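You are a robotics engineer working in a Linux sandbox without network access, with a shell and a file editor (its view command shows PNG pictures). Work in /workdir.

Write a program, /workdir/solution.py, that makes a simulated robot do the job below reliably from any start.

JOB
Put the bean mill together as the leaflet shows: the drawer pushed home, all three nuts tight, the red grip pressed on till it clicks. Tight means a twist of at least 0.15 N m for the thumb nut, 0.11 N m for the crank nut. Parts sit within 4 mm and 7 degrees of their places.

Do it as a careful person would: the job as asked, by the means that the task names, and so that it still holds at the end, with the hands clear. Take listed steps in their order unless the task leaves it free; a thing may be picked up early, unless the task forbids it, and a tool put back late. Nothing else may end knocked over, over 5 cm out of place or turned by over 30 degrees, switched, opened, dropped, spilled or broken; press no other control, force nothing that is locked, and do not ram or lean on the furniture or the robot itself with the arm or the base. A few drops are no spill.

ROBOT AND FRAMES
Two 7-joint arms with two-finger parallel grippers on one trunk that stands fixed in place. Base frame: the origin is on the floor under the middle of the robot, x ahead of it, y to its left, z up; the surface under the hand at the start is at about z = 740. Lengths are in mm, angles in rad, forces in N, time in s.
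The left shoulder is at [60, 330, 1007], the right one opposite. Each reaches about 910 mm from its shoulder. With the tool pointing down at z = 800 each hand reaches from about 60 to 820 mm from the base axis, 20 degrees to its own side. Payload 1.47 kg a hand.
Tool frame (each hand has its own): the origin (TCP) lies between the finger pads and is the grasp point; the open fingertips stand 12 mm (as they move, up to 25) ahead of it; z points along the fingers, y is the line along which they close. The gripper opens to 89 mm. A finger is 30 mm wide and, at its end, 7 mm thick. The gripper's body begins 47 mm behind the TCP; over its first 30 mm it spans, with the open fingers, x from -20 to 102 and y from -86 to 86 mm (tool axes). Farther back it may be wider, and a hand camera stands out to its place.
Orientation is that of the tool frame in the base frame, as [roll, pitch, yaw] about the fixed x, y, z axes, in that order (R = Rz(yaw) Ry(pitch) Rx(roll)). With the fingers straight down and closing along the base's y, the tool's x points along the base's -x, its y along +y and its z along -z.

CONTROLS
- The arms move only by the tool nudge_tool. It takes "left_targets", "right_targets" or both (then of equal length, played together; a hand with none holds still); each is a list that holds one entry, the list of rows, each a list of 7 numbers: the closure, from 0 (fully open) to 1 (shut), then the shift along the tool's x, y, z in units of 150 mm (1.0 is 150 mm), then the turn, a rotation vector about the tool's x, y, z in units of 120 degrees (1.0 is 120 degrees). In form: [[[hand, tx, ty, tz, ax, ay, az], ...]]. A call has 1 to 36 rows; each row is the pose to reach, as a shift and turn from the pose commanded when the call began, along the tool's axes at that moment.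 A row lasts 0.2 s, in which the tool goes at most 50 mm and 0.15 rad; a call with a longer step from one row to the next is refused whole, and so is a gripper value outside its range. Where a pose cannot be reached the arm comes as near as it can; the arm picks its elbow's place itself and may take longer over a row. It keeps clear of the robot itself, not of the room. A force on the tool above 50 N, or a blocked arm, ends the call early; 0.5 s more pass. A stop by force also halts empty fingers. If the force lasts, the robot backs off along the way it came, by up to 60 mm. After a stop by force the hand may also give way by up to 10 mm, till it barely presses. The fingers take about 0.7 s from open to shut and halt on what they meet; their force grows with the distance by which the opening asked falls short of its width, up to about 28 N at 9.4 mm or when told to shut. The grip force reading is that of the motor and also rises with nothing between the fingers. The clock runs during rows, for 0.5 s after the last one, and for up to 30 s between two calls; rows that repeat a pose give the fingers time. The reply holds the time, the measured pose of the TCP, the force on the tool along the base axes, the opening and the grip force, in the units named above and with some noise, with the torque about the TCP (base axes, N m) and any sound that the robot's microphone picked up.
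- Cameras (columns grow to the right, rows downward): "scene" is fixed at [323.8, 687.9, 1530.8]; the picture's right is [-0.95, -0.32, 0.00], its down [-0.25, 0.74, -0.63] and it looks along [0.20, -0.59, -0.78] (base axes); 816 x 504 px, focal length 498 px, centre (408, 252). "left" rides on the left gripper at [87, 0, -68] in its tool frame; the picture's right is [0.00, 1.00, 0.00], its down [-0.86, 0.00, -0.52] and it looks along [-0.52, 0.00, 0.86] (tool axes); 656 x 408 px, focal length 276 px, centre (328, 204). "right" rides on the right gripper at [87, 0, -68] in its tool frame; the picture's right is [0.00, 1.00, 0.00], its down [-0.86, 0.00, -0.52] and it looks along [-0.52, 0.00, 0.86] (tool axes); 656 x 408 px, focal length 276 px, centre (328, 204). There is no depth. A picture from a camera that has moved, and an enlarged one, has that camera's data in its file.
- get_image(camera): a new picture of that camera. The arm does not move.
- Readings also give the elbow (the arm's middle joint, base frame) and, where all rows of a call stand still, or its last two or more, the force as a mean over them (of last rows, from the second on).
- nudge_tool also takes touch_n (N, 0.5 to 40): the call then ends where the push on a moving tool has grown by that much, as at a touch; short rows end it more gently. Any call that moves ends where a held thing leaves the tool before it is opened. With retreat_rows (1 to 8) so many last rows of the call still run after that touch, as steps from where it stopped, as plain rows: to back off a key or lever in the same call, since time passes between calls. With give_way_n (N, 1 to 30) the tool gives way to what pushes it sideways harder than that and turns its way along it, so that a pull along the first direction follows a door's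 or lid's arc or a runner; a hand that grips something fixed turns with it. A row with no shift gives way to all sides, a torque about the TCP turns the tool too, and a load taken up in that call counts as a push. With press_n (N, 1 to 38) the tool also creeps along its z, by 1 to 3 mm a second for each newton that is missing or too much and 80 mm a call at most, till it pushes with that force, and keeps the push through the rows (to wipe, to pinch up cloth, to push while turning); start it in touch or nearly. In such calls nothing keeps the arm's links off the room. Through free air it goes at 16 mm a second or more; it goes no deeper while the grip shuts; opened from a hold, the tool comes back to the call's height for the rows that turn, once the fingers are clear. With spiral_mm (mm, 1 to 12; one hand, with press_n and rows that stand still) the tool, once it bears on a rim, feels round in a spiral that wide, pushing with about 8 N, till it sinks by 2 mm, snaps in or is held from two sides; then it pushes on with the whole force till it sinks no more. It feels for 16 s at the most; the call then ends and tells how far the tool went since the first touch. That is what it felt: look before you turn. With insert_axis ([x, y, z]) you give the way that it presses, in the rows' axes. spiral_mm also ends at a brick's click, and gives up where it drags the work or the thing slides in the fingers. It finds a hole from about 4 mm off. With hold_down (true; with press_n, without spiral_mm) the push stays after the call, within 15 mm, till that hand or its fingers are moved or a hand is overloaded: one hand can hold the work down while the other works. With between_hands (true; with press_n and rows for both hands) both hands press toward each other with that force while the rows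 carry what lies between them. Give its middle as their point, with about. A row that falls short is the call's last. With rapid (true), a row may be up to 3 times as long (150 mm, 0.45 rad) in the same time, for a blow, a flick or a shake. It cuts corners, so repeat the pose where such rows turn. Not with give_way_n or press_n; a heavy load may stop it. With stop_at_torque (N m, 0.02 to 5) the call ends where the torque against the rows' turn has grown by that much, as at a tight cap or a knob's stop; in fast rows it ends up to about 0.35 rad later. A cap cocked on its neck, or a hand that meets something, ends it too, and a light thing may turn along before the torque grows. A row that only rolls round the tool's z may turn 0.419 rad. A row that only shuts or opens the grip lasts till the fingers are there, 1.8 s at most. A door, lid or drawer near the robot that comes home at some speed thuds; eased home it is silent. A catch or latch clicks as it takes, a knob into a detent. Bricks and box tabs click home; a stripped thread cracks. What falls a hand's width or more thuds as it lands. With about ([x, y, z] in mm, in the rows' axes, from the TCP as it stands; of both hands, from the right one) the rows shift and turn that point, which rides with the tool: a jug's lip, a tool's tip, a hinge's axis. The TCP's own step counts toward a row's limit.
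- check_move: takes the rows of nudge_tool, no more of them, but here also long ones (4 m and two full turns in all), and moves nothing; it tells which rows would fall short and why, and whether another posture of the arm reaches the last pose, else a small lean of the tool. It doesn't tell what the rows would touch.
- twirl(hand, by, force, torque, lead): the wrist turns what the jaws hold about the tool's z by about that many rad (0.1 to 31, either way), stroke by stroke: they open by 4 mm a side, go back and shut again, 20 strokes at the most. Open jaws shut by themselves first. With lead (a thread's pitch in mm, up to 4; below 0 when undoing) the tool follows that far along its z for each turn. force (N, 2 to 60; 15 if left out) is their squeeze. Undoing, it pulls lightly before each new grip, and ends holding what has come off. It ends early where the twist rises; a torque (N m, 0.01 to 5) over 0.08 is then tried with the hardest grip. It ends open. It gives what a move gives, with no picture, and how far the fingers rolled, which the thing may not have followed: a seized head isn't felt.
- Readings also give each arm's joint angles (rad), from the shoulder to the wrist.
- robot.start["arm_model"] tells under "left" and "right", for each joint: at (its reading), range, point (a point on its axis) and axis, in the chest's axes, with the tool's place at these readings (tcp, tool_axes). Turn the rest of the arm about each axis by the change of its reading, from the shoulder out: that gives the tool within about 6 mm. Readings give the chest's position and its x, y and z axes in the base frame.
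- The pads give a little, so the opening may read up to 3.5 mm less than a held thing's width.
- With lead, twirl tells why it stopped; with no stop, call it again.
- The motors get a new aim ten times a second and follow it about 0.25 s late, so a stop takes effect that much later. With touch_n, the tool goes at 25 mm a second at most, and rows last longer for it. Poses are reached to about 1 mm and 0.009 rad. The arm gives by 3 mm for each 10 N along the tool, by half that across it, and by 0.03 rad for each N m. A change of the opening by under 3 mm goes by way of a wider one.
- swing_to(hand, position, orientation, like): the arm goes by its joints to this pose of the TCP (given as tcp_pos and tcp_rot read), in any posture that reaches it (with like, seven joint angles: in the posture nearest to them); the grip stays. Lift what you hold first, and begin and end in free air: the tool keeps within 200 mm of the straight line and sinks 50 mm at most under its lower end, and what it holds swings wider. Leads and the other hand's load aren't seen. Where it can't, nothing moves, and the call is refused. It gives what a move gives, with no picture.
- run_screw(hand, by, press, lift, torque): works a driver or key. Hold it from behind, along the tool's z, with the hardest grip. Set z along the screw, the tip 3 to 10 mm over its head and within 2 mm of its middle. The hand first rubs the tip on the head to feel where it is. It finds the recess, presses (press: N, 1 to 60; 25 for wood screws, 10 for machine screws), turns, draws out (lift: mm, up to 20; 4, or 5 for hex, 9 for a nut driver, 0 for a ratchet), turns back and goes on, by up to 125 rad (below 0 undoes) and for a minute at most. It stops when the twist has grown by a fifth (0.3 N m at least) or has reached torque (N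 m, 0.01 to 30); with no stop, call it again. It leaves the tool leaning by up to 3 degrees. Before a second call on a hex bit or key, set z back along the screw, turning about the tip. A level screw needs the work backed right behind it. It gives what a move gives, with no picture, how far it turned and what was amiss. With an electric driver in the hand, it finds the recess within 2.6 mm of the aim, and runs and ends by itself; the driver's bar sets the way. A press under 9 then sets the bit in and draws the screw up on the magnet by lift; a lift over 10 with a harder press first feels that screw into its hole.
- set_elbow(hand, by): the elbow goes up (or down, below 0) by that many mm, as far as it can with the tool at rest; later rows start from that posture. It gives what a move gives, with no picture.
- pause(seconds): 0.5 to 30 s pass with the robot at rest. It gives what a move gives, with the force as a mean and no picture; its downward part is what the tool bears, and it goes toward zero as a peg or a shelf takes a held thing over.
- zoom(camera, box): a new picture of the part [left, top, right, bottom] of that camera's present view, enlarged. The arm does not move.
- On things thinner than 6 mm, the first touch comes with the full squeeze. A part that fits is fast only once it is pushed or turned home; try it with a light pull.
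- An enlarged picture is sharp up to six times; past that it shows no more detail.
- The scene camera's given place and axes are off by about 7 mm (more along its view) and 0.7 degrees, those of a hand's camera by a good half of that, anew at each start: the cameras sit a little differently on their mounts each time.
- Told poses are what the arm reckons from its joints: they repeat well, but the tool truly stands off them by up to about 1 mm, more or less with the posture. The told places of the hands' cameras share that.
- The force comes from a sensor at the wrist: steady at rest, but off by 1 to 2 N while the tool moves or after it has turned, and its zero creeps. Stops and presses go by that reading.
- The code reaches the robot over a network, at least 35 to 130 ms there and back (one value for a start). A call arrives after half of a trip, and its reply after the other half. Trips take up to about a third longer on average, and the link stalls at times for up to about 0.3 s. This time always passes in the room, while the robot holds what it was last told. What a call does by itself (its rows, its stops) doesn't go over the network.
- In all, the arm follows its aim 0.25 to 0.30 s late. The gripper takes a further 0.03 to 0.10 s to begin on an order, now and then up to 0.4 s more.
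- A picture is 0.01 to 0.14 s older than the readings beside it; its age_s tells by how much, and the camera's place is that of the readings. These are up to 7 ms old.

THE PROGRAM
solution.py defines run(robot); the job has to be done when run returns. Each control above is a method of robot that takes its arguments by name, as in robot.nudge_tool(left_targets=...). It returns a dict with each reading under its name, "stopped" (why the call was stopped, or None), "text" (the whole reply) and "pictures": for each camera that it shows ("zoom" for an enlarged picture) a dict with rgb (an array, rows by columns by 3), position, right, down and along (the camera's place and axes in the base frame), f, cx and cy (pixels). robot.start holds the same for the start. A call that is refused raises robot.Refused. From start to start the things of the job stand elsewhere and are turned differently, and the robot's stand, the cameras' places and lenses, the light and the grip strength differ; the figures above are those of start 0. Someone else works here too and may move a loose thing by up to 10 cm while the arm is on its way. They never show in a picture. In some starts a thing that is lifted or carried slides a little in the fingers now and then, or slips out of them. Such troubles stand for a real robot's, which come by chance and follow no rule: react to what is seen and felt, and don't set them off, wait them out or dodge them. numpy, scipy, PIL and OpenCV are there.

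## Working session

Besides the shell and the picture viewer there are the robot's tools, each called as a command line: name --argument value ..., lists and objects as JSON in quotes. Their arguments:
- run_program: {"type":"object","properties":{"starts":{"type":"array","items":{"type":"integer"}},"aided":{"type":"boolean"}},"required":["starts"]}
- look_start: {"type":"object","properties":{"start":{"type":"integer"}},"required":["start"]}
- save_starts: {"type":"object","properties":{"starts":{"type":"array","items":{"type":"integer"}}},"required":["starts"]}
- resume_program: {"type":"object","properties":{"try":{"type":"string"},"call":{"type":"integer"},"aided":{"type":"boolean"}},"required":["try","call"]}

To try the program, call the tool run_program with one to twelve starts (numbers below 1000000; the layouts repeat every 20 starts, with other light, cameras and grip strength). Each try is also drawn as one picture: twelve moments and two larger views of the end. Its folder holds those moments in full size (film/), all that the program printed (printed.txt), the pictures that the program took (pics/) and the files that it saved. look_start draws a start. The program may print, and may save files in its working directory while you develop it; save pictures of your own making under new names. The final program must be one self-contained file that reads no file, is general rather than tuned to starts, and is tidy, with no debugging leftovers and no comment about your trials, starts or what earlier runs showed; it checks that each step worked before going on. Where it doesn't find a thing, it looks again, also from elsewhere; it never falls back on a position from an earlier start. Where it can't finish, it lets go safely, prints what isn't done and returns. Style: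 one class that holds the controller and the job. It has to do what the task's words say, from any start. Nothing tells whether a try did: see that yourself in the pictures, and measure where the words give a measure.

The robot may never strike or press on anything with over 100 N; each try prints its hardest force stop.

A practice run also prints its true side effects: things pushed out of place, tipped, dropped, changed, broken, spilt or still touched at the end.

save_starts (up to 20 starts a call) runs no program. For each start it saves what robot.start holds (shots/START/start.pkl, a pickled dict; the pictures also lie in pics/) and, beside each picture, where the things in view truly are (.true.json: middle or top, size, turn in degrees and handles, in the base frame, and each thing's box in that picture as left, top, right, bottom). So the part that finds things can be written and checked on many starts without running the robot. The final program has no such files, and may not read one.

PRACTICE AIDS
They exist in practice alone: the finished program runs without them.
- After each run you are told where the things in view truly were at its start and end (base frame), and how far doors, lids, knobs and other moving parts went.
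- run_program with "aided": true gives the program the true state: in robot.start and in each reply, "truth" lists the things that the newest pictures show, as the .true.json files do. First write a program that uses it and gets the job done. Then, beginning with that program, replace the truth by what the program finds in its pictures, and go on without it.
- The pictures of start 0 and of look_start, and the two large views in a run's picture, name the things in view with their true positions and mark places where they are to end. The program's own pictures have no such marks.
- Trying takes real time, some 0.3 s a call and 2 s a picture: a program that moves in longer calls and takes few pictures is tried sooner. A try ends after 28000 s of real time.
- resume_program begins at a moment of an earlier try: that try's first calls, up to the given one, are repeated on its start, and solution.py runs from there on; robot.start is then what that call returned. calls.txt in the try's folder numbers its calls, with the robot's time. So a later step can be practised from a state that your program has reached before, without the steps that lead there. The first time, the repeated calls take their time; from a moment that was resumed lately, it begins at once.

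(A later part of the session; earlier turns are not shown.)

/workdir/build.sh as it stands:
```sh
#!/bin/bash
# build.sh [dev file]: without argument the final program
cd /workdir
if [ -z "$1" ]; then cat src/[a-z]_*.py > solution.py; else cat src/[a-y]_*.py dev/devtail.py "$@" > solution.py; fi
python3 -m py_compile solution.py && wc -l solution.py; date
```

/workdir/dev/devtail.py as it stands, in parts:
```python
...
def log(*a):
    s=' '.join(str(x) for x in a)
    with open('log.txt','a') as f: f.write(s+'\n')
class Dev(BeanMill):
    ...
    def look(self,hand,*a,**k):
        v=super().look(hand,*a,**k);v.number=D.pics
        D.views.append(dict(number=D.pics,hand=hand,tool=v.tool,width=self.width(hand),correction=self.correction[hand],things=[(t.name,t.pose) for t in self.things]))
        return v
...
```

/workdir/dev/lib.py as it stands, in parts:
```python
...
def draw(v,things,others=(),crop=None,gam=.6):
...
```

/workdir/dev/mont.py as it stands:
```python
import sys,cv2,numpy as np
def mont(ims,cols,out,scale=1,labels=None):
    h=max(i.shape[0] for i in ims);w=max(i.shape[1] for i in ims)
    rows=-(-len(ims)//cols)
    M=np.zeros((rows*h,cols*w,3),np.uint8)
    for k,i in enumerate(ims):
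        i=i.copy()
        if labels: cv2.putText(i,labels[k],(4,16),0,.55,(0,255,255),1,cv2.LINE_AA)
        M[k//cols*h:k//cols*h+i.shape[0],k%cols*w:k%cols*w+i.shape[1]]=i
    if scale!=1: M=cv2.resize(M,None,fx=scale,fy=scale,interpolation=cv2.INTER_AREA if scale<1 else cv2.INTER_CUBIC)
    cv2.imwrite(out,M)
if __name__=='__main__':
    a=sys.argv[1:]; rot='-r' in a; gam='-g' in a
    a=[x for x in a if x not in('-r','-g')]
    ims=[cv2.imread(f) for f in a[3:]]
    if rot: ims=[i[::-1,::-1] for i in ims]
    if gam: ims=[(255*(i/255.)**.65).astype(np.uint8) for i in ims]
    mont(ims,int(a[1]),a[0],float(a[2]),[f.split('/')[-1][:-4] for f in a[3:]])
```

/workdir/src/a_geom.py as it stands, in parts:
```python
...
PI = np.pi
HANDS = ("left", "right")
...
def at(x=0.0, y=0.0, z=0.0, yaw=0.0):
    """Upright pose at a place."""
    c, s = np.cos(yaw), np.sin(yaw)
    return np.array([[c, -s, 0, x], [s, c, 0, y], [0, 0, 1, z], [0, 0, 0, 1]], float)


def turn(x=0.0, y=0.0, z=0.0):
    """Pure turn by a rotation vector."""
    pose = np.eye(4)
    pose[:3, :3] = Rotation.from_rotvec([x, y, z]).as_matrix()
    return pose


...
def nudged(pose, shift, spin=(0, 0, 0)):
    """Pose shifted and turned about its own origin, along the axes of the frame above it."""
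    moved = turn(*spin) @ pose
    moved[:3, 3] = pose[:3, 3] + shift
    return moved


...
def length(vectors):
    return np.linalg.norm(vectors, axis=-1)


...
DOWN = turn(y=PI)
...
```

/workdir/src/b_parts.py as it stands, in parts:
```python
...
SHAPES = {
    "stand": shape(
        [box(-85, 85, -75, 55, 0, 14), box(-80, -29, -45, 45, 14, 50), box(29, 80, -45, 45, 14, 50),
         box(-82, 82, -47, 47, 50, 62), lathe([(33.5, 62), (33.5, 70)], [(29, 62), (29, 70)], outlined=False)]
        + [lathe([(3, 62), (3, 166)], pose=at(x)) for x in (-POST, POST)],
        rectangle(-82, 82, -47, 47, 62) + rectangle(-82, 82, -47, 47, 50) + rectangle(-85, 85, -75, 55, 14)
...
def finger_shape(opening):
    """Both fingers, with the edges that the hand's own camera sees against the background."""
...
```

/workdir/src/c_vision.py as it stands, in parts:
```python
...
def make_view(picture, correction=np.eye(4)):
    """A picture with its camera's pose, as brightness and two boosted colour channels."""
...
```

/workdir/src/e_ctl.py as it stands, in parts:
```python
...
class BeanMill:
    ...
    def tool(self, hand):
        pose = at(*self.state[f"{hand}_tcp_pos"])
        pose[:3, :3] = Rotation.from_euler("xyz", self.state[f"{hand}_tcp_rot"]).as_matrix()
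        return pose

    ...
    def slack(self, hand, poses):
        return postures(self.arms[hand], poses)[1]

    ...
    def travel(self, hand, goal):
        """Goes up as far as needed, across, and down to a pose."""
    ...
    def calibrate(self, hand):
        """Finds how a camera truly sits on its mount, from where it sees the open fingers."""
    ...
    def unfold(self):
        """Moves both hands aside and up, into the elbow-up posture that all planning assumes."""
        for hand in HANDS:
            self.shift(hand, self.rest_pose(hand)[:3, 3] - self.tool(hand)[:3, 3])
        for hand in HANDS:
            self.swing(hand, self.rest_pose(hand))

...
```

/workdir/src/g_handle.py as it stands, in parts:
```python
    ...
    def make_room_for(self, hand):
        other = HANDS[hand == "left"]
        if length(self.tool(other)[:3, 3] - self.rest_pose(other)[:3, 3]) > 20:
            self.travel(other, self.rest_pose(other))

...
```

View /workdir/pics/m.png

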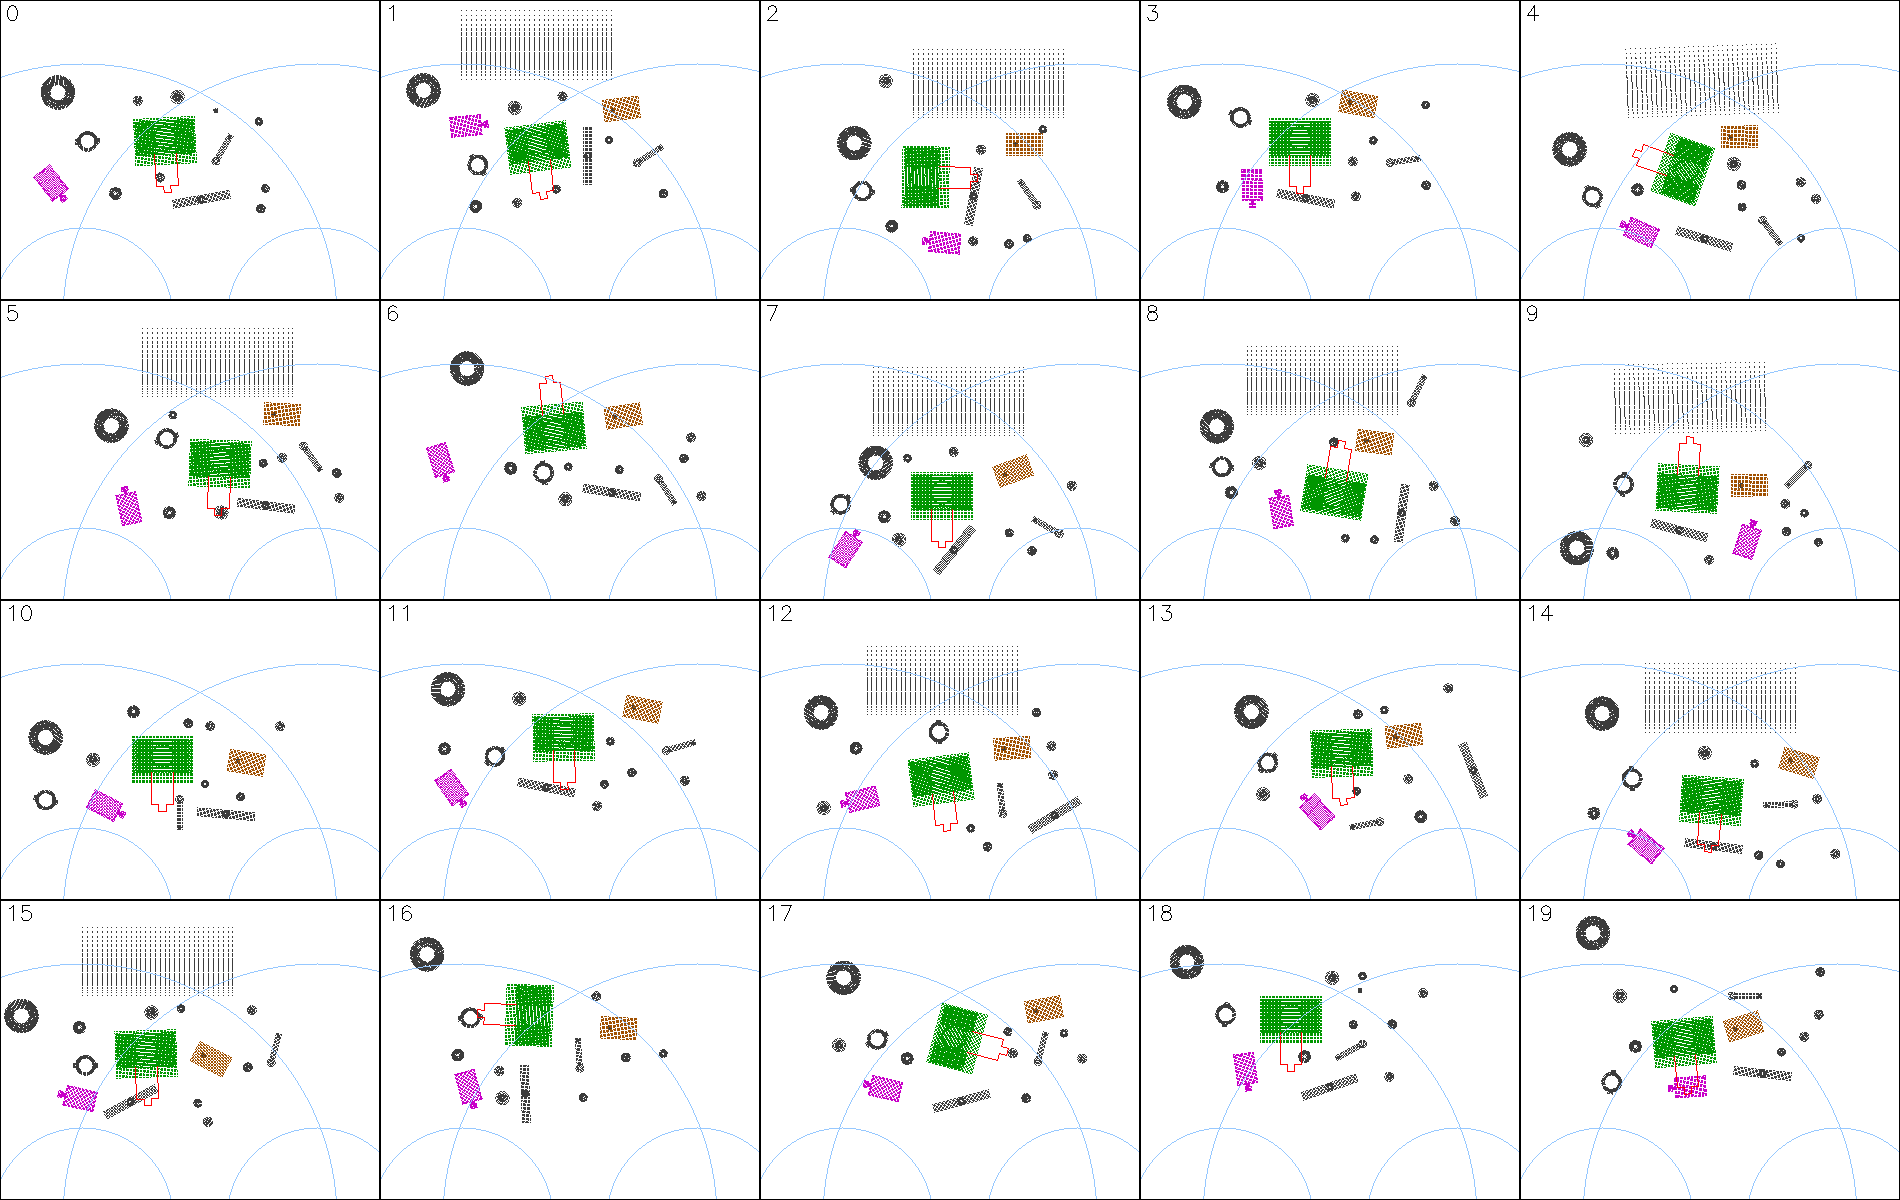

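```bash
cd /workdir && cat > dev/m4.py <<'EOF'
ROWS=((420,0.1,190,450),(520,0.45,400,660),(640,0.6,620,910))
LANES={'left':(290,50),'right':(-190,)}
def main(m,resumed):
    m.unfold()
    for h in HANDS:
        m.make_room_for(h)
        def st(x,y,tilt):
            p=at(x,y,1085,PI)@DOWN@turn(y=tilt);return nudged(p,(x-(p@m.told_mount[h])[0,3],0,0))
        m.travel(h,st(560,LANES[h][0],.55));log('cal',m.calibrate(h))
        for k,y in enumerate(LANES[h]):
            for x,tilt,x0,x1 in ROWS[::1-2*(k%2)]:
                m.travel(h,st(x,y,tilt));log(m.slack(h,[m.tool(h)]),m.state[h+'_elbow'])
                for s in(-1,1): m.look(h,[(a,y+s*b,750) for a in(x0,x1) for b in(-50,330)],0)
EOF
./build.sh dev/m4.py
```

```text
960 solution.py
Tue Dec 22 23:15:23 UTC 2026
```

run_program --starts '[20,22,24,25,26,27,28,29,34,36,38,39]' --aided true

```text
start 20: the program ran to its end; ended at 44 s after 38 calls; force stops 0; side effects: none; picture: runs/015_start20/film.png
truly, at the start (base frame, mm): mill stand middle [557.0, 98.0, 823.0], turned -87.0 degrees; meal drawer middle [432.0, 411.0, 756.0], turned -52.0 degrees; bearing bush middle [612.0, -165.0, 750.0], turned 57.0 degrees; mill spindle middle [643.0, -44.0, 817.0], turned -76.0 degrees; cone burr middle [409.0, 237.0, 754.0], turned 73.0 degrees; ring burr middle [555.0, 316.0, 753.0], turned -177.0 degrees; feed auger middle [681.0, 64.0, 756.0], turned -137.0 degrees; bean hopper middle [692.0, 398.0, 769.0], turned 1.0 degrees; bearing bridge middle [394.0, -4.0, 755.0], turned -80.0 degrees; mill crank middle [533.0, -63.0, 752.0], turned -30.0 degrees; thumb nut middle [670.0, 174.0, 747.0], turned -65.0 degrees; thumb nut middle [455.0, 112.0, 747.0], turned 89.0 degrees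; crank nut middle [424.0, -183.0, 748.0], turned 74.0 degrees; crank grip middle [368.0, -170.0, 757.0], turned 4.0 degrees; spindle block middle [648.0, -67.0, 752.0], turned -76.0 degrees
truly, at the end (base frame, mm): mill stand middle [557.0, 98.0, 823.0], turned -87.0 degrees; meal drawer middle [432.0, 411.0, 756.0], turned -52.0 degrees; bearing bush middle [612.0, -165.0, 750.0], turned 57.0 degrees; mill spindle middle [643.0, -44.0, 817.0], turned -76.0 degrees; cone burr middle [409.0, 237.0, 754.0], turned 73.0 degrees; ring burr middle [555.0, 316.0, 753.0], turned -177.0 degrees; feed auger middle [681.0, 64.0, 756.0], turned -137.0 degrees; bean hopper middle [692.0, 398.0, 769.0], turned 1.0 degrees; bearing bridge middle [394.0, -4.0, 755.0], turned -80.0 degrees; mill crank middle [533.0, -63.0, 752.0], turned -30.0 degrees; thumb nut middle [670.0, 174.0, 747.0], turned -65.0 degrees; thumb nut middle [455.0, 112.0, 747.0], turned 89.0 degrees; crank nut middle [424.0, -183.0, 748.0], turned 74.0 degrees; crank grip middle [368.0, -170.0, 757.0], turned 4.0 degrees; chilli dish middle [403.0, 540.0, 750.0], turned 90.0 degrees; spindle block middle [648.0, -67.0, 752.0], turned -76.0 degrees

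start 22: the program ran to its end; ended at 44 s after 38 calls; force stops 0; side effects: none; picture: runs/015_start22/film.png
truly, at the start (base frame, mm): mill stand middle [456.0, 96.0, 823.0], turned -1.0 degrees; meal drawer middle [273.0, 52.0, 756.0], turned 175.0 degrees; bearing bush middle [590.0, -232.0, 750.0], turned -70.0 degrees; mill spindle middle [548.0, -156.0, 817.0], turned -90.0 degrees; cone burr middle [319.0, 191.0, 754.0], turned 97.0 degrees; ring burr middle [417.0, 273.0, 753.0], turned -8.0 degrees; feed auger middle [725.0, 208.0, 756.0], turned 71.0 degrees; bean hopper middle [551.0, 296.0, 769.0], turned -83.0 degrees; bearing bridge middle [402.0, -38.0, 755.0], turned 170.0 degrees; mill crank middle [408.0, -194.0, 752.0], turned 35.0 degrees; thumb nut middle [533.0, -59.0, 747.0], turned 50.0 degrees; thumb nut middle [276.0, -37.0, 747.0], turned 57.0 degrees; crank nut middle [284.0, -188.0, 748.0], turned -176.0 degrees; crank grip middle [269.0, -137.0, 757.0], turned -10.0 degrees; spindle block middle [548.0, -180.0, 752.0], turned -90.0 degrees; mill leaflet middle [718.0, -80.0, 873.0], turned -90.0 degrees
truly, at the end (base frame, mm): mill stand middle [456.0, 96.0, 823.0], turned -1.0 degrees; meal drawer middle [273.0, 52.0, 756.0], turned 175.0 degrees; bearing bush middle [590.0, -232.0, 750.0], turned -70.0 degrees; mill spindle middle [548.0, -156.0, 817.0], turned -90.0 degrees; cone burr middle [319.0, 191.0, 754.0], turned 97.0 degrees; ring burr middle [417.0, 273.0, 753.0], turned -8.0 degrees; feed auger middle [725.0, 208.0, 756.0], turned 71.0 degrees; bean hopper middle [551.0, 296.0, 769.0], turned -83.0 degrees; bearing bridge middle [402.0, -38.0, 755.0], turned 170.0 degrees; mill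 crank middle [408.0, -194.0, 752.0], turned 35.0 degrees; thumb nut middle [533.0, -59.0, 747.0], turned 50.0 degrees; thumb nut middle [276.0, -37.0, 747.0], turned 57.0 degrees; crank nut middle [284.0, -188.0, 748.0], turned -176.0 degrees; crank grip middle [269.0, -137.0, 757.0], turned -10.0 degrees; mill leaflet middle [718.0, -80.0, 873.0], turned -90.0 degrees; chilli dish middle [303.0, 440.0, 750.0], turned 90.0 degrees

start 24: the program ran to its end; ended at 46 s after 38 calls; force stops 0; side effects: none; picture: runs/015_start24/film.png
truly, at the start (base frame, mm): mill stand middle [477.0, 104.0, 823.0], turned 161.0 degrees; meal drawer middle [305.0, 229.0, 756.0], turned 156.0 degrees; bearing bush middle [285.0, -227.0, 750.0], turned -135.0 degrees; mill spindle middle [569.0, -31.0, 817.0], turned -89.0 degrees; cone burr middle [421.0, 231.0, 754.0], turned -66.0 degrees; ring burr middle [401.0, 357.0, 753.0], turned -61.0 degrees; feed auger middle [493.0, -39.0, 756.0], turned 41.0 degrees; bean hopper middle [534.0, 421.0, 769.0], turned 71.0 degrees; bearing bridge middle [283.0, 44.0, 755.0], turned -107.0 degrees; mill crank middle [306.0, -141.0, 752.0], turned -143.0 degrees; thumb nut middle [442.0, -226.0, 747.0], turned -90.0 degrees; thumb nut middle [395.0, -269.0, 747.0], turned 33.0 degrees; crank nut middle [372.0, -62.0, 748.0], turned 37.0 degrees; crank grip middle [434.0, -60.0, 757.0], turned -157.0 degrees; spindle block middle [569.0, -55.0, 752.0], turned -89.0 degrees
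truly, at the end (base frame, mm): mill stand middle [477.0, 104.0, 823.0], turned 161.0 degrees; meal drawer middle [305.0, 229.0, 756.0], turned 156.0 degrees; bearing bush middle [285.0, -227.0, 750.0], turned -135.0 degrees; mill spindle middle [569.0, -31.0, 817.0], turned -89.0 degrees; cone burr middle [421.0, 231.0, 754.0], turned -66.0 degrees; ring burr middle [401.0, 357.0, 753.0], turned -61.0 degrees; feed auger middle [493.0, -39.0, 756.0], turned 41.0 degrees; bean hopper middle [534.0, 421.0, 769.0], turned 71.0 degrees; bearing bridge middle [283.0, 44.0, 755.0], turned -107.0 degrees; mill crank middle [306.0, -141.0, 752.0], turned -143.0 degrees; thumb nut middle [442.0, -226.0, 747.0], turned -90.0 degrees; thumb nut middle [395.0, -269.0, 747.0], turned 33.0 degrees; crank nut middle [372.0, -62.0, 748.0], turned 37.0 degrees; crank grip middle [434.0, -60.0, 757.0], turned -157.0 degrees; chilli dish middle [303.0, 540.0, 750.0], turned 90.0 degrees; spindle block middle [569.0, -55.0, 752.0], turned -89.0 degrees

start 25: the program ran to its end; ended at 46 s after 38 calls; force stops 0; side effects: none; picture: runs/015_start25/film.png
truly, at the start (base frame, mm): mill stand middle [494.0, -56.0, 823.0], turned -92.0 degrees; meal drawer middle [377.0, 201.0, 756.0], turned 102.0 degrees; bearing bush middle [630.0, 76.0, 750.0], turned 166.0 degrees; mill spindle middle [633.0, -206.0, 817.0], turned -93.0 degrees; cone burr middle [356.0, 86.0, 754.0], turned 22.0 degrees; ring burr middle [564.0, 93.0, 753.0], turned -161.0 degrees; feed auger middle [357.0, -60.0, 756.0], turned 56.0 degrees; bean hopper middle [600.0, 248.0, 769.0], turned -51.0 degrees; bearing bridge middle [376.0, -185.0, 755.0], turned -97.0 degrees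; mill crank middle [513.0, -311.0, 752.0], turned -145.0 degrees; thumb nut middle [398.0, -390.0, 747.0], turned -65.0 degrees; thumb nut middle [510.0, -230.0, 747.0], turned -125.0 degrees; crank nut middle [495.0, -177.0, 748.0], turned -89.0 degrees; crank grip middle [467.0, -383.0, 757.0], turned 174.0 degrees; spindle block middle [632.0, -230.0, 752.0], turned -93.0 degrees; mill leaflet middle [777.0, -50.0, 873.0], turned -90.0 degrees
truly, at the end (base frame, mm): mill stand middle [494.0, -56.0, 823.0], turned -92.0 degrees; meal drawer middle [377.0, 201.0, 756.0], turned 102.0 degrees; bearing bush middle [630.0, 76.0, 750.0], turned 166.0 degrees; mill spindle middle [633.0, -206.0, 817.0], turned -93.0 degrees; cone burr middle [356.0, 86.0, 754.0], turned 22.0 degrees; ring burr middle [564.0, 93.0, 753.0], turned -161.0 degrees; feed auger middle [357.0, -60.0, 756.0], turned 56.0 degrees; bean hopper middle [600.0, 248.0, 769.0], turned -51.0 degrees; bearing bridge middle [376.0, -185.0, 755.0], turned -97.0 degrees; mill crank middle [513.0, -311.0, 752.0], turned -145.0 degrees; thumb nut middle [398.0, -390.0, 747.0], turned -65.0 degrees; thumb nut middle [510.0, -230.0, 747.0], turned -125.0 degrees; crank nut middle [495.0, -177.0, 748.0], turned -89.0 degrees; crank grip middle [467.0, -383.0, 757.0], turned 174.0 degrees; chilli dish middle [353.0, 390.0, 750.0], turned 90.0 degrees; sauce pot lid middle [353.0, 464.0, 745.0], turned 90.0 degrees

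start 26: the program ran to its end; ended at 42 s after 38 calls; force stops 0; side effects: none; picture: runs/015_start26/film.png
truly, at the start (base frame, mm): mill stand middle [594.0, 73.0, 823.0], turned 95.0 degrees; meal drawer middle [495.0, 388.0, 756.0], turned -73.0 degrees; bearing bush middle [485.0, 33.0, 750.0], turned -110.0 degrees; mill spindle middle [624.0, -97.0, 817.0], turned -82.0 degrees; cone burr middle [481.0, 194.0, 754.0], turned -21.0 degrees; ring burr middle [468.0, 102.0, 753.0], turned 97.0 degrees; feed auger middle [394.0, 41.0, 756.0], turned -175.0 degrees; bean hopper middle [760.0, 316.0, 769.0], turned 137.0 degrees; bearing bridge middle [413.0, -89.0, 755.0], turned 81.0 degrees; mill crank middle [421.0, -240.0, 752.0], turned -147.0 degrees; thumb nut middle [567.0, -311.0, 747.0], turned 174.0 degrees; thumb nut middle [403.0, -340.0, 747.0], turned -153.0 degrees; crank nut middle [477.0, -110.0, 748.0], turned -60.0 degrees; crank grip middle [508.0, -291.0, 757.0], turned -153.0 degrees; spindle block middle [627.0, -121.0, 752.0], turned -82.0 degrees; mill leaflet middle [797.0, 3.0, 873.0], turned -92.0 degrees
truly, at the end (base frame, mm): mill stand middle [594.0, 73.0, 823.0], turned 95.0 degrees; meal drawer middle [495.0, 388.0, 756.0], turned -73.0 degrees; bearing bush middle [485.0, 33.0, 750.0], turned -110.0 degrees; mill spindle middle [624.0, -97.0, 817.0], turned -82.0 degrees; cone burr middle [481.0, 194.0, 754.0], turned -21.0 degrees; ring burr middle [468.0, 102.0, 753.0], turned 97.0 degrees; feed auger middle [394.0, 41.0, 756.0], turned -175.0 degrees; bean hopper middle [760.0, 316.0, 769.0], turned 137.0 degrees; bearing bridge middle [413.0, -89.0, 755.0], turned 81.0 degrees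; mill crank middle [421.0, -240.0, 752.0], turned -147.0 degrees; thumb nut middle [567.0, -311.0, 747.0], turned 174.0 degrees; thumb nut middle [403.0, -340.0, 747.0], turned -153.0 degrees; crank nut middle [477.0, -110.0, 748.0], turned -60.0 degrees; crank grip middle [508.0, -291.0, 757.0], turned -153.0 degrees; chilli dish middle [403.0, 490.0, 750.0], turned 90.0 degrees; spindle block middle [627.0, -121.0, 752.0], turned -82.0 degrees

start 27: the program ran to its end; ended at 42 s after 38 calls; force stops 0; side effects: none; picture: runs/015_start27/film.png
truly, at the start (base frame, mm): mill stand middle [403.0, 50.0, 823.0], turned -90.0 degrees; meal drawer middle [261.0, 315.0, 756.0], turned 57.0 degrees; bearing bush middle [509.0, 147.0, 750.0], turned 140.0 degrees; mill spindle middle [464.0, -127.0, 817.0], turned -70.0 degrees; cone burr middle [345.0, 212.0, 754.0], turned 58.0 degrees; ring burr middle [380.0, 334.0, 753.0], turned -135.0 degrees; feed auger middle [281.0, 171.0, 756.0], turned -79.0 degrees; bean hopper middle [496.0, 236.0, 769.0], turned -105.0 degrees; bearing bridge middle [252.0, 16.0, 755.0], turned -39.0 degrees; mill crank middle [316.0, -246.0, 752.0], turned 61.0 degrees; thumb nut middle [527.0, 18.0, 747.0], turned 168.0 degrees; thumb nut middle [432.0, -313.0, 747.0], turned -178.0 degrees; crank nut middle [300.0, -138.0, 748.0], turned -73.0 degrees; crank grip middle [250.0, -202.0, 757.0], turned -71.0 degrees; mill leaflet middle [668.0, 31.0, 873.0], turned -90.0 degrees; spindle block middle [473.0, -149.0, 752.0], turned -70.0 degrees
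truly, at the end (base frame, mm): mill stand middle [403.0, 50.0, 823.0], turned -90.0 degrees; meal drawer middle [261.0, 315.0, 756.0], turned 57.0 degrees; bearing bush middle [509.0, 147.0, 750.0], turned 140.0 degrees; mill spindle middle [464.0, -127.0, 817.0], turned -70.0 degrees; cone burr middle [345.0, 212.0, 754.0], turned 58.0 degrees; ring burr middle [380.0, 334.0, 753.0], turned -135.0 degrees; feed auger middle [281.0, 171.0, 756.0], turned -79.0 degrees; bean hopper middle [496.0, 236.0, 769.0], turned -105.0 degrees; thumb nut middle [527.0, 18.0, 747.0], turned 168.0 degrees; thumb nut middle [432.0, -313.0, 747.0], turned -178.0 degrees; chilli dish middle [253.0, 490.0, 750.0], turned 90.0 degrees; mill leaflet middle [668.0, 31.0, 873.0], turned -90.0 degrees; parcel tin middle [368.0, 580.0, 758.0], turned -91.0 degrees; spindle block middle [473.0, -149.0, 752.0], turned -70.0 degrees; sauce pot lid middle [253.0, 564.0, 745.0], turned 90.0 degrees; tin cover middle [488.0, 580.0, 747.0], turned -88.0 degrees

start 28: the program ran to its end; ended at 47 s after 38 calls; force stops 0; side effects: none; picture: runs/015_start28/film.png
truly, at the start (base frame, mm): mill stand middle [413.0, 16.0, 823.0], turned 81.0 degrees; meal drawer middle [368.0, 166.0, 756.0], turned 98.0 degrees; bearing bush middle [285.0, -15.0, 750.0], turned -152.0 degrees; mill spindle middle [557.0, -74.0, 817.0], turned -97.0 degrees; cone burr middle [413.0, 304.0, 754.0], turned -146.0 degrees; ring burr middle [485.0, 331.0, 753.0], turned -6.0 degrees; feed auger middle [496.0, 226.0, 756.0], turned 39.0 degrees; bean hopper middle [598.0, 345.0, 769.0], turned 107.0 degrees; bearing bridge middle [355.0, -173.0, 755.0], turned 173.0 degrees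; mill crank middle [697.0, -217.0, 752.0], turned -26.0 degrees; thumb nut middle [431.0, -262.0, 747.0], turned -125.0 degrees; thumb nut middle [333.0, -322.0, 747.0], turned -85.0 degrees; crank nut middle [281.0, -97.0, 748.0], turned -123.0 degrees; crank grip middle [554.0, 17.0, 757.0], turned -77.0 degrees; mill leaflet middle [727.0, 50.0, 873.0], turned -90.0 degrees; spindle block middle [554.0, -98.0, 752.0], turned -97.0 degrees
truly, at the end (base frame, mm): mill stand middle [413.0, 16.0, 823.0], turned 81.0 degrees; meal drawer middle [368.0, 166.0, 756.0], turned 98.0 degrees; bearing bush middle [285.0, -15.0, 750.0], turned -152.0 degrees; mill spindle middle [557.0, -74.0, 817.0], turned -97.0 degrees; cone burr middle [413.0, 304.0, 754.0], turned -146.0 degrees; ring burr middle [485.0, 331.0, 753.0], turned -6.0 degrees; feed auger middle [496.0, 226.0, 756.0], turned 39.0 degrees; bean hopper middle [598.0, 345.0, 769.0], turned 107.0 degrees; bearing bridge middle [355.0, -173.0, 755.0], turned 173.0 degrees; mill crank middle [697.0, -217.0, 752.0], turned -26.0 degrees; thumb nut middle [431.0, -262.0, 747.0], turned -125.0 degrees; thumb nut middle [333.0, -322.0, 747.0], turned -85.0 degrees; crank nut middle [281.0, -97.0, 748.0], turned -123.0 degrees; crank grip middle [554.0, 17.0, 757.0], turned -77.0 degrees; chilli dish middle [303.0, 490.0, 750.0], turned 90.0 degrees; spindle block middle [554.0, -98.0, 752.0], turned -97.0 degrees

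start 29: the program ran to its end; ended at 46 s after 38 calls; force stops 0; side effects: none; picture: runs/015_start29/film.png
truly, at the start (base frame, mm): mill stand middle [424.0, 91.0, 823.0], turned 87.0 degrees; meal drawer middle [284.0, -79.0, 756.0], turned 72.0 degrees; bearing bush middle [355.0, -236.0, 750.0], turned 17.0 degrees; mill spindle middle [433.0, -58.0, 817.0], turned -89.0 degrees; cone burr middle [243.0, 300.0, 754.0], turned -170.0 degrees; ring burr middle [436.0, 270.0, 753.0], turned 85.0 degrees; feed auger middle [560.0, 375.0, 756.0], turned 67.0 degrees; bean hopper middle [257.0, 401.0, 769.0], turned -93.0 degrees; bearing bridge middle [307.0, 114.0, 755.0], turned -105.0 degrees; mill crank middle [463.0, -220.0, 752.0], turned 135.0 degrees; thumb nut middle [382.0, -183.0, 747.0], turned -8.0 degrees; thumb nut middle [225.0, 31.0, 747.0], turned -174.0 degrees; crank nut middle [274.0, -275.0, 748.0], turned 23.0 degrees; crank grip middle [304.0, -186.0, 757.0], turned 0.0 degrees; spindle block middle [433.0, -82.0, 752.0], turned -89.0 degrees; mill leaflet middle [678.0, 84.0, 873.0], turned -89.0 degrees
truly, at the end (base frame, mm): mill stand middle [424.0, 91.0, 823.0], turned 87.0 degrees; meal drawer middle [284.0, -79.0, 756.0], turned 72.0 degrees; bearing bush middle [355.0, -236.0, 750.0], turned 17.0 degrees; mill spindle middle [433.0, -58.0, 817.0], turned -89.0 degrees; cone burr middle [243.0, 300.0, 754.0], turned -170.0 degrees; ring burr middle [436.0, 270.0, 753.0], turned 85.0 degrees; feed auger middle [560.0, 375.0, 756.0], turned 67.0 degrees; bean hopper middle [257.0, 401.0, 769.0], turned -93.0 degrees; bearing bridge middle [307.0, 114.0, 755.0], turned -105.0 degrees; mill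 crank middle [463.0, -220.0, 752.0], turned 135.0 degrees; thumb nut middle [382.0, -183.0, 747.0], turned -8.0 degrees; thumb nut middle [225.0, 31.0, 747.0], turned -174.0 degrees; crank nut middle [274.0, -275.0, 748.0], turned 23.0 degrees; crank grip middle [304.0, -186.0, 757.0], turned 0.0 degrees; chilli dish middle [253.0, 540.0, 750.0], turned 90.0 degrees; parcel tin middle [368.0, 630.0, 758.0], turned -91.0 degrees

start 34: the program ran to its end; ended at 46 s after 38 calls; force stops 0; side effects: none; picture: runs/015_start34/film.png
truly, at the start (base frame, mm): mill stand middle [391.0, 24.0, 823.0], turned -94.0 degrees; meal drawer middle [268.0, 214.0, 756.0], turned 140.0 degrees; bearing bush middle [494.0, -97.0, 750.0], turned -173.0 degrees; mill spindle middle [503.0, -198.0, 817.0], turned -107.0 degrees; cone burr middle [355.0, 353.0, 754.0], turned -93.0 degrees; ring burr middle [452.0, 246.0, 753.0], turned -88.0 degrees; feed auger middle [524.0, 43.0, 756.0], turned 124.0 degrees; bean hopper middle [634.0, 330.0, 769.0], turned 146.0 degrees; bearing bridge middle [263.0, 18.0, 755.0], turned -97.0 degrees; mill crank middle [379.0, -170.0, 752.0], turned 92.0 degrees; thumb nut middle [395.0, -272.0, 747.0], turned 16.0 degrees; thumb nut middle [241.0, -323.0, 747.0], turned -55.0 degrees; crank nut middle [213.0, -169.0, 748.0], turned -36.0 degrees; crank grip middle [237.0, -108.0, 757.0], turned 78.0 degrees; mill leaflet middle [677.0, 0.0, 873.0], turned -90.0 degrees; spindle block middle [496.0, -221.0, 752.0], turned -107.0 degrees
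truly, at the end (base frame, mm): mill stand middle [391.0, 24.0, 823.0], turned -94.0 degrees; meal drawer middle [268.0, 214.0, 756.0], turned 140.0 degrees; bearing bush middle [494.0, -97.0, 750.0], turned -173.0 degrees; mill spindle middle [503.0, -198.0, 817.0], turned -107.0 degrees; cone burr middle [355.0, 353.0, 754.0], turned -93.0 degrees; ring burr middle [452.0, 246.0, 753.0], turned -88.0 degrees; feed auger middle [524.0, 43.0, 756.0], turned 124.0 degrees; bean hopper middle [634.0, 330.0, 769.0], turned 146.0 degrees; bearing bridge middle [263.0, 18.0, 755.0], turned -97.0 degrees; mill crank middle [379.0, -170.0, 752.0], turned 92.0 degrees; thumb nut middle [395.0, -272.0, 747.0], turned 16.0 degrees; crank nut middle [213.0, -169.0, 748.0], turned -36.0 degrees; crank grip middle [237.0, -108.0, 757.0], turned 78.0 degrees; mill leaflet middle [677.0, 0.0, 873.0], turned -90.0 degrees; parcel tin middle [368.0, 530.0, 758.0], turned -91.0 degrees; chilli dish middle [253.0, 440.0, 750.0], turned 90.0 degrees

start 36: the program ran to its end; ended at 45 s after 38 calls; force stops 0; side effects: none; picture: runs/015_start36/film.png
truly, at the start (base frame, mm): mill stand middle [629.0, 142.0, 823.0], turned 178.0 degrees; meal drawer middle [420.0, 310.0, 756.0], turned -75.0 degrees; bearing bush middle [522.0, -233.0, 750.0], turned -23.0 degrees; mill spindle middle [594.0, -84.0, 817.0], turned -93.0 degrees; cone burr middle [518.0, 342.0, 754.0], turned 37.0 degrees; ring burr middle [622.0, 307.0, 753.0], turned -175.0 degrees; feed auger middle [397.0, 217.0, 756.0], turned -108.0 degrees; bean hopper middle [800.0, 429.0, 769.0], turned 52.0 degrees; bearing bridge middle [409.0, 153.0, 755.0], turned -178.0 degrees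; mill crank middle [518.0, 3.0, 752.0], turned 4.0 degrees; thumb nut middle [473.0, 226.0, 747.0], turned 122.0 degrees; thumb nut middle [683.0, -46.0, 747.0], turned -18.0 degrees; crank nut middle [399.0, -9.0, 748.0], turned -37.0 degrees; crank grip middle [511.0, -128.0, 757.0], turned -98.0 degrees; spindle block middle [593.0, -108.0, 752.0], turned -93.0 degrees; chilli dish middle [403.0, 540.0, 750.0], turned 90.0 degrees
truly, at the end (base frame, mm): mill stand middle [629.0, 142.0, 823.0], turned 178.0 degrees; meal drawer middle [420.0, 310.0, 756.0], turned -75.0 degrees; bearing bush middle [522.0, -233.0, 750.0], turned -23.0 degrees; mill spindle middle [594.0, -84.0, 817.0], turned -93.0 degrees; cone burr middle [518.0, 342.0, 754.0], turned 37.0 degrees; ring burr middle [622.0, 307.0, 753.0], turned -175.0 degrees; feed auger middle [397.0, 217.0, 756.0], turned -108.0 degrees; bean hopper middle [800.0, 429.0, 769.0], turned 52.0 degrees; bearing bridge middle [409.0, 153.0, 755.0], turned -178.0 degrees; mill crank middle [518.0, 3.0, 752.0], turned 4.0 degrees; thumb nut middle [473.0, 226.0, 747.0], turned 122.0 degrees; thumb nut middle [683.0, -46.0, 747.0], turned -18.0 degrees; crank nut middle [399.0, -9.0, 748.0], turned -37.0 degrees; crank grip middle [511.0, -128.0, 757.0], turned -98.0 degrees; spindle block middle [593.0, -108.0, 752.0], turned -93.0 degrees; chilli dish middle [403.0, 540.0, 750.0], turned 90.0 degrees

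start 38: the program ran to its end; ended at 46 s after 38 calls; force stops 0; side effects: none; picture: runs/015_start38/film.png
truly, at the start (base frame, mm): mill stand middle [617.0, 137.0, 823.0], turned -90.0 degrees; meal drawer middle [470.0, 263.0, 756.0], turned -82.0 degrees; bearing bush middle [739.0, -63.0, 750.0], turned 138.0 degrees; mill spindle middle [698.0, -56.0, 817.0], turned -91.0 degrees; cone burr middle [513.0, 99.0, 754.0], turned -172.0 degrees; ring burr middle [631.0, 320.0, 753.0], turned -97.0 degrees; feed auger middle [734.0, 22.0, 756.0], turned 121.0 degrees; bean hopper middle [778.0, 429.0, 769.0], turned 72.0 degrees; bearing bridge middle [428.0, 29.0, 755.0], turned 109.0 degrees; mill crank middle [531.0, -31.0, 752.0], turned 119.0 degrees; thumb nut middle [457.0, -138.0, 747.0], turned -1.0 degrees; thumb nut middle [691.0, -233.0, 747.0], turned 101.0 degrees; crank nut middle [603.0, -37.0, 748.0], turned 99.0 degrees; crank grip middle [604.0, -146.0, 757.0], turned -36.0 degrees
truly, at the end (base frame, mm): mill stand middle [617.0, 137.0, 823.0], turned -90.0 degrees; meal drawer middle [470.0, 263.0, 756.0], turned -82.0 degrees; bearing bush middle [739.0, -63.0, 750.0], turned 138.0 degrees; mill spindle middle [698.0, -56.0, 817.0], turned -91.0 degrees; cone burr middle [513.0, 99.0, 754.0], turned -172.0 degrees; ring burr middle [631.0, 320.0, 753.0], turned -97.0 degrees; feed auger middle [734.0, 22.0, 756.0], turned 121.0 degrees; bean hopper middle [778.0, 429.0, 769.0], turned 72.0 degrees; bearing bridge middle [428.0, 29.0, 755.0], turned 109.0 degrees; mill crank middle [531.0, -31.0, 752.0], turned 119.0 degrees; thumb nut middle [457.0, -138.0, 747.0], turned -1.0 degrees; thumb nut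 middle [691.0, -233.0, 747.0], turned 101.0 degrees; crank nut middle [603.0, -37.0, 748.0], turned 99.0 degrees; crank grip middle [604.0, -146.0, 757.0], turned -36.0 degrees; chilli dish middle [453.0, 540.0, 750.0], turned 90.0 degrees; spindle block middle [698.0, -80.0, 752.0], turned -91.0 degrees

start 39: the program ran to its end; ended at 48 s after 38 calls; force stops 0; side effects: none; picture: runs/015_start39/film.png
truly, at the start (base frame, mm): mill stand middle [554.0, 101.0, 823.0], turned -85.0 degrees; meal drawer middle [428.0, 92.0, 756.0], turned -176.0 degrees; bearing bush middle [703.0, 129.0, 750.0], turned -46.0 degrees; mill spindle middle [591.0, -43.0, 817.0], turned -73.0 degrees; cone burr middle [542.0, 237.0, 754.0], turned 158.0 degrees; ring burr middle [442.0, 303.0, 753.0], turned 81.0 degrees; feed auger middle [683.0, 280.0, 756.0], turned -124.0 degrees; bean hopper middle [859.0, 356.0, 769.0], turned -132.0 degrees; bearing bridge middle [466.0, -119.0, 755.0], turned 84.0 degrees; mill crank middle [683.0, -70.0, 752.0], turned -90.0 degrees; thumb nut middle [569.0, -236.0, 747.0], turned 35.0 degrees; thumb nut middle [631.0, -276.0, 747.0], turned 30.0 degrees; crank nut middle [526.0, -172.0, 748.0], turned 179.0 degrees; crank grip middle [750.0, -281.0, 757.0], turned 148.0 degrees; chilli dish middle [453.0, 490.0, 750.0], turned 90.0 degrees; spindle block middle [598.0, -66.0, 752.0], turned -73.0 degrees
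truly, at the end (base frame, mm): mill stand middle [554.0, 101.0, 823.0], turned -85.0 degrees; meal drawer middle [428.0, 92.0, 756.0], turned -176.0 degrees; bearing bush middle [703.0, 129.0, 750.0], turned -46.0 degrees; mill spindle middle [591.0, -43.0, 817.0], turned -73.0 degrees; cone burr middle [542.0, 237.0, 754.0], turned 158.0 degrees; ring burr middle [442.0, 303.0, 753.0], turned 81.0 degrees; feed auger middle [683.0, 280.0, 756.0], turned -124.0 degrees; bean hopper middle [859.0, 356.0, 769.0], turned -132.0 degrees; bearing bridge middle [466.0, -119.0, 755.0], turned 84.0 degrees; mill crank middle [683.0, -70.0, 752.0], turned -90.0 degrees; thumb nut middle [569.0, -236.0, 747.0], turned 35.0 degrees; thumb nut middle [631.0, -276.0, 747.0], turned 30.0 degrees; crank nut middle [526.0, -172.0, 748.0], turned 179.0 degrees; crank grip middle [750.0, -281.0, 757.0], turned 148.0 degrees; chilli dish middle [453.0, 490.0, 750.0], turned 90.0 degrees; spindle block middle [598.0, -66.0, 752.0], turned -73.0 degrees
```

```bash
cd /workdir; cat >> dev/lib.py <<'EOF'
exec(open('/workdir/dev/devtail.py').read().split('LOG=[]')[0])
def load_run(run):
    views,fits,truth=pickle.load(open(run+'/log.pkl','rb'))[:3]
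    F=[f for f in sorted(glob.glob(run+'/pics/*.png'),key=lambda f:int(f.split('/')[-1].split('_')[0])) if '/000_' not in f]
    def view(e):
        f=F[e['number']-1];p=json.load(open(f[:-4]+'.json'));p['rgb']=cv2.imread(f)[...,::-1]
        v=make_view(p,e['correction']);v.tool=e['tool'];v.hand=e['hand'];v.number=e['number']
        v.covers=[(finger_shape(e['width']),e['tool'])]+[(SHAPES[n],q) for n,q in e['things'] if n in SHAPES];return v
    return {e['number']:e for e in views},view,fits,truth
EOF
grep -h "^cal" runs/015*/log.txt | sort | uniq -c; grep -h -A1 "nudge" runs/015_start20/log.txt | grep "^\[" | tr '\n' ' '; python3 dev/mont.py -r -g pics/m.png 4 .62 $(ls runs/015_start25/pics/*zoom.png | sed -n '3,14p;17,22p')
```

```text
     24 cal True
[0.65] [-93.0, 216.0, 1234.9] [0.63] [-48.9, 225.9, 1263.9] [0.87] [57.9, 275.0, 1300.1] [1.11] [91.1, 225.0, 1283.9] [0.96] [-7.0, 247.0, 1284.9] [0.95] [-49.9, 263.0, 1275.0] [0.71] [-100.0, -221.9, 1233.9] [0.71] [-52.0, -214.1, 1257.0] [0.95] [60.0, -245.1, 1292.0] 
```

View /workdir/pics/m.png

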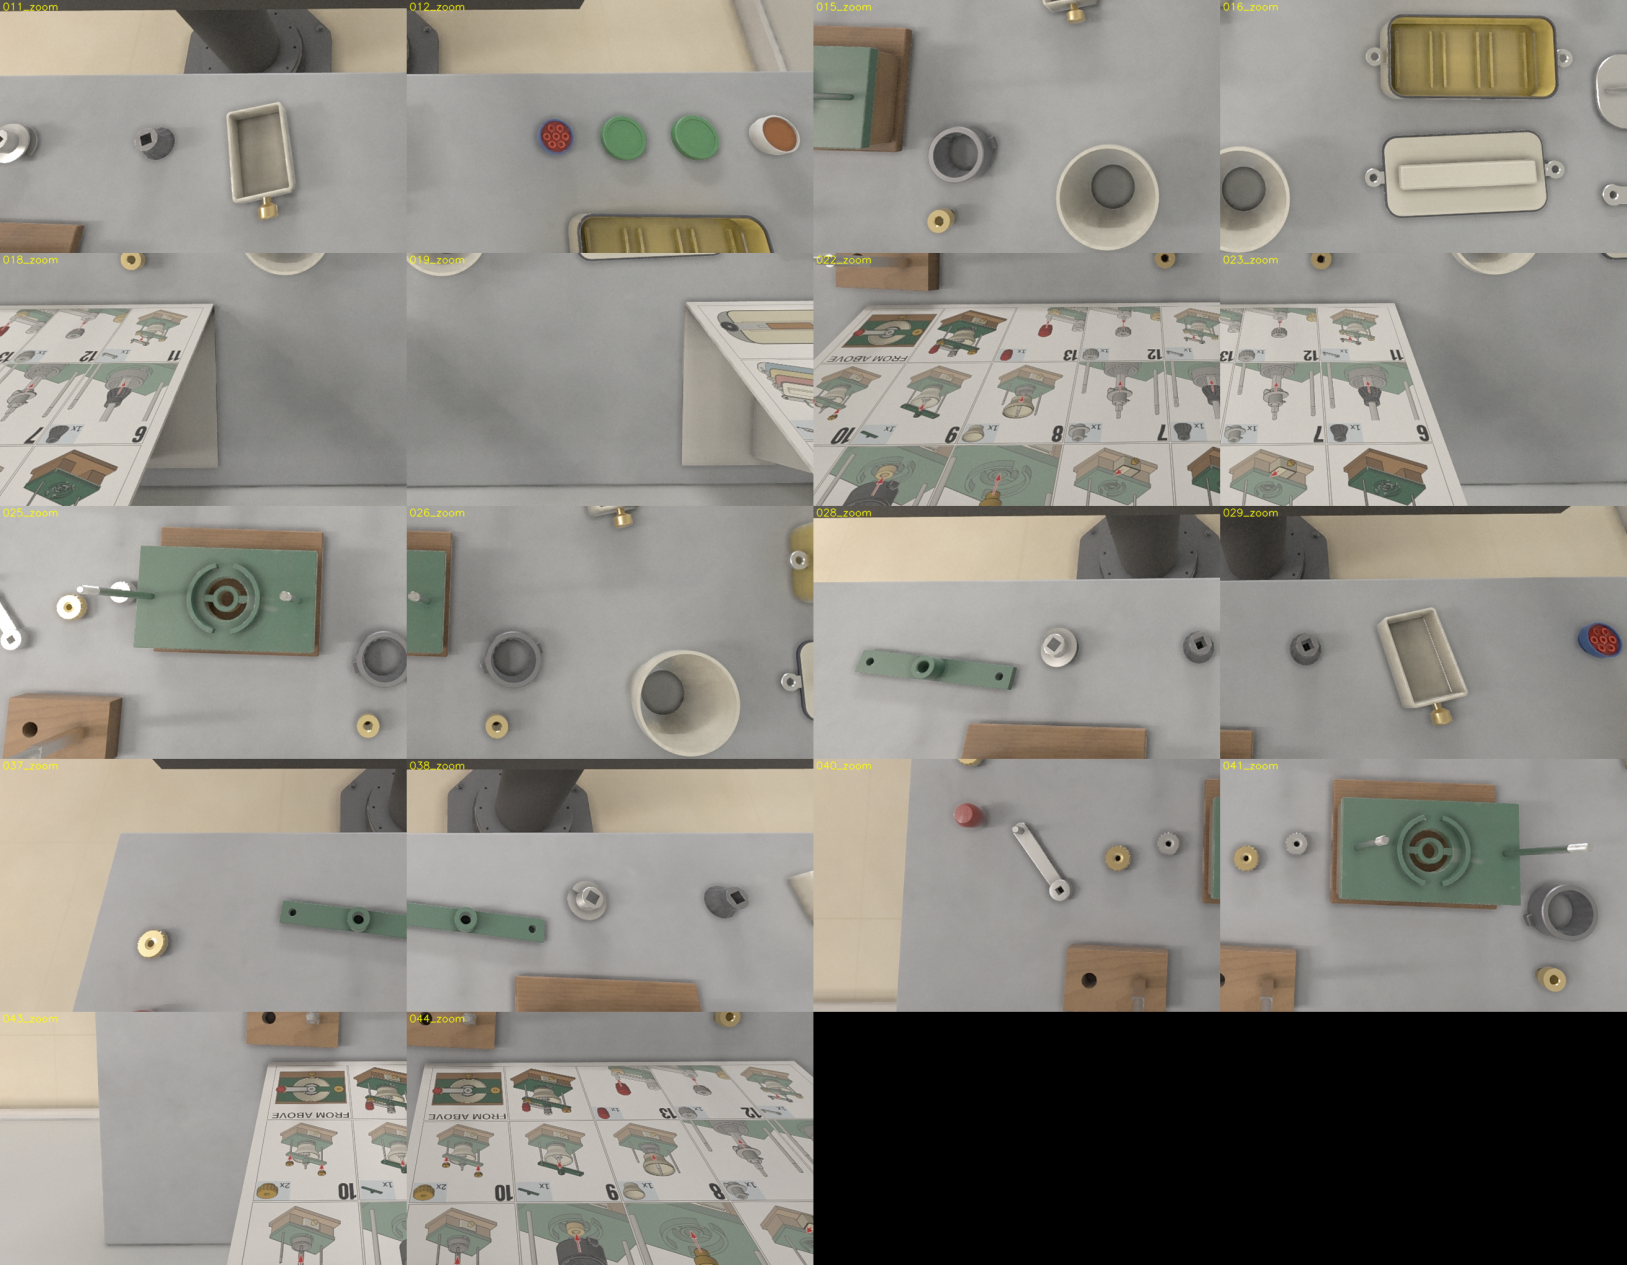

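```bash
cd /workdir/dev && cat > t6.py <<'EOF'
from lib import *
ims=[]
V,view,fits,truth=load_run('../runs/011_start12')
for n in (9,10,17,25,33,41,49,57,65,73):
    f=[f for f in fits if f['pics']==[n]][0];ims.append(draw(view(V[n]),[(SHAPES[f['name']],f['pose'])],crop=380))
for run,ns in(('../runs/013_start12',(13,14,22)),('../runs/014_start12',(6,7))):
    views,fits,truth=pickle.load(open(run+'/log.pkl','rb'))
    F=[f for f in sorted(glob.glob(run+'/pics/*.png')) if '/000_' not in f]
    for n in ns:
        e=[v for v in views if v['number']==n][0];f=[f for f in fits if f['pics']==[n]][0]
        cam=(e['tool']@at(87,0,-68))[:3,3]
        g=min(F,key=lambda g:length(np.array(json.load(open(g[:-4]+'.json'))['position'])-cam))
        p=json.load(open(g[:-4]+'.json'));p['rgb']=cv2.imread(g)[...,::-1];v=make_view(p,e['correction']);v.covers=[(finger_shape(e['width']),e['tool'])]
        ims.append(draw(v,[(SHAPES[f['name']],f['pose'])],crop=380))
mont(ims,5,'../pics/m.png')
EOF
python3 t6.py
```

```text
(no output)
```

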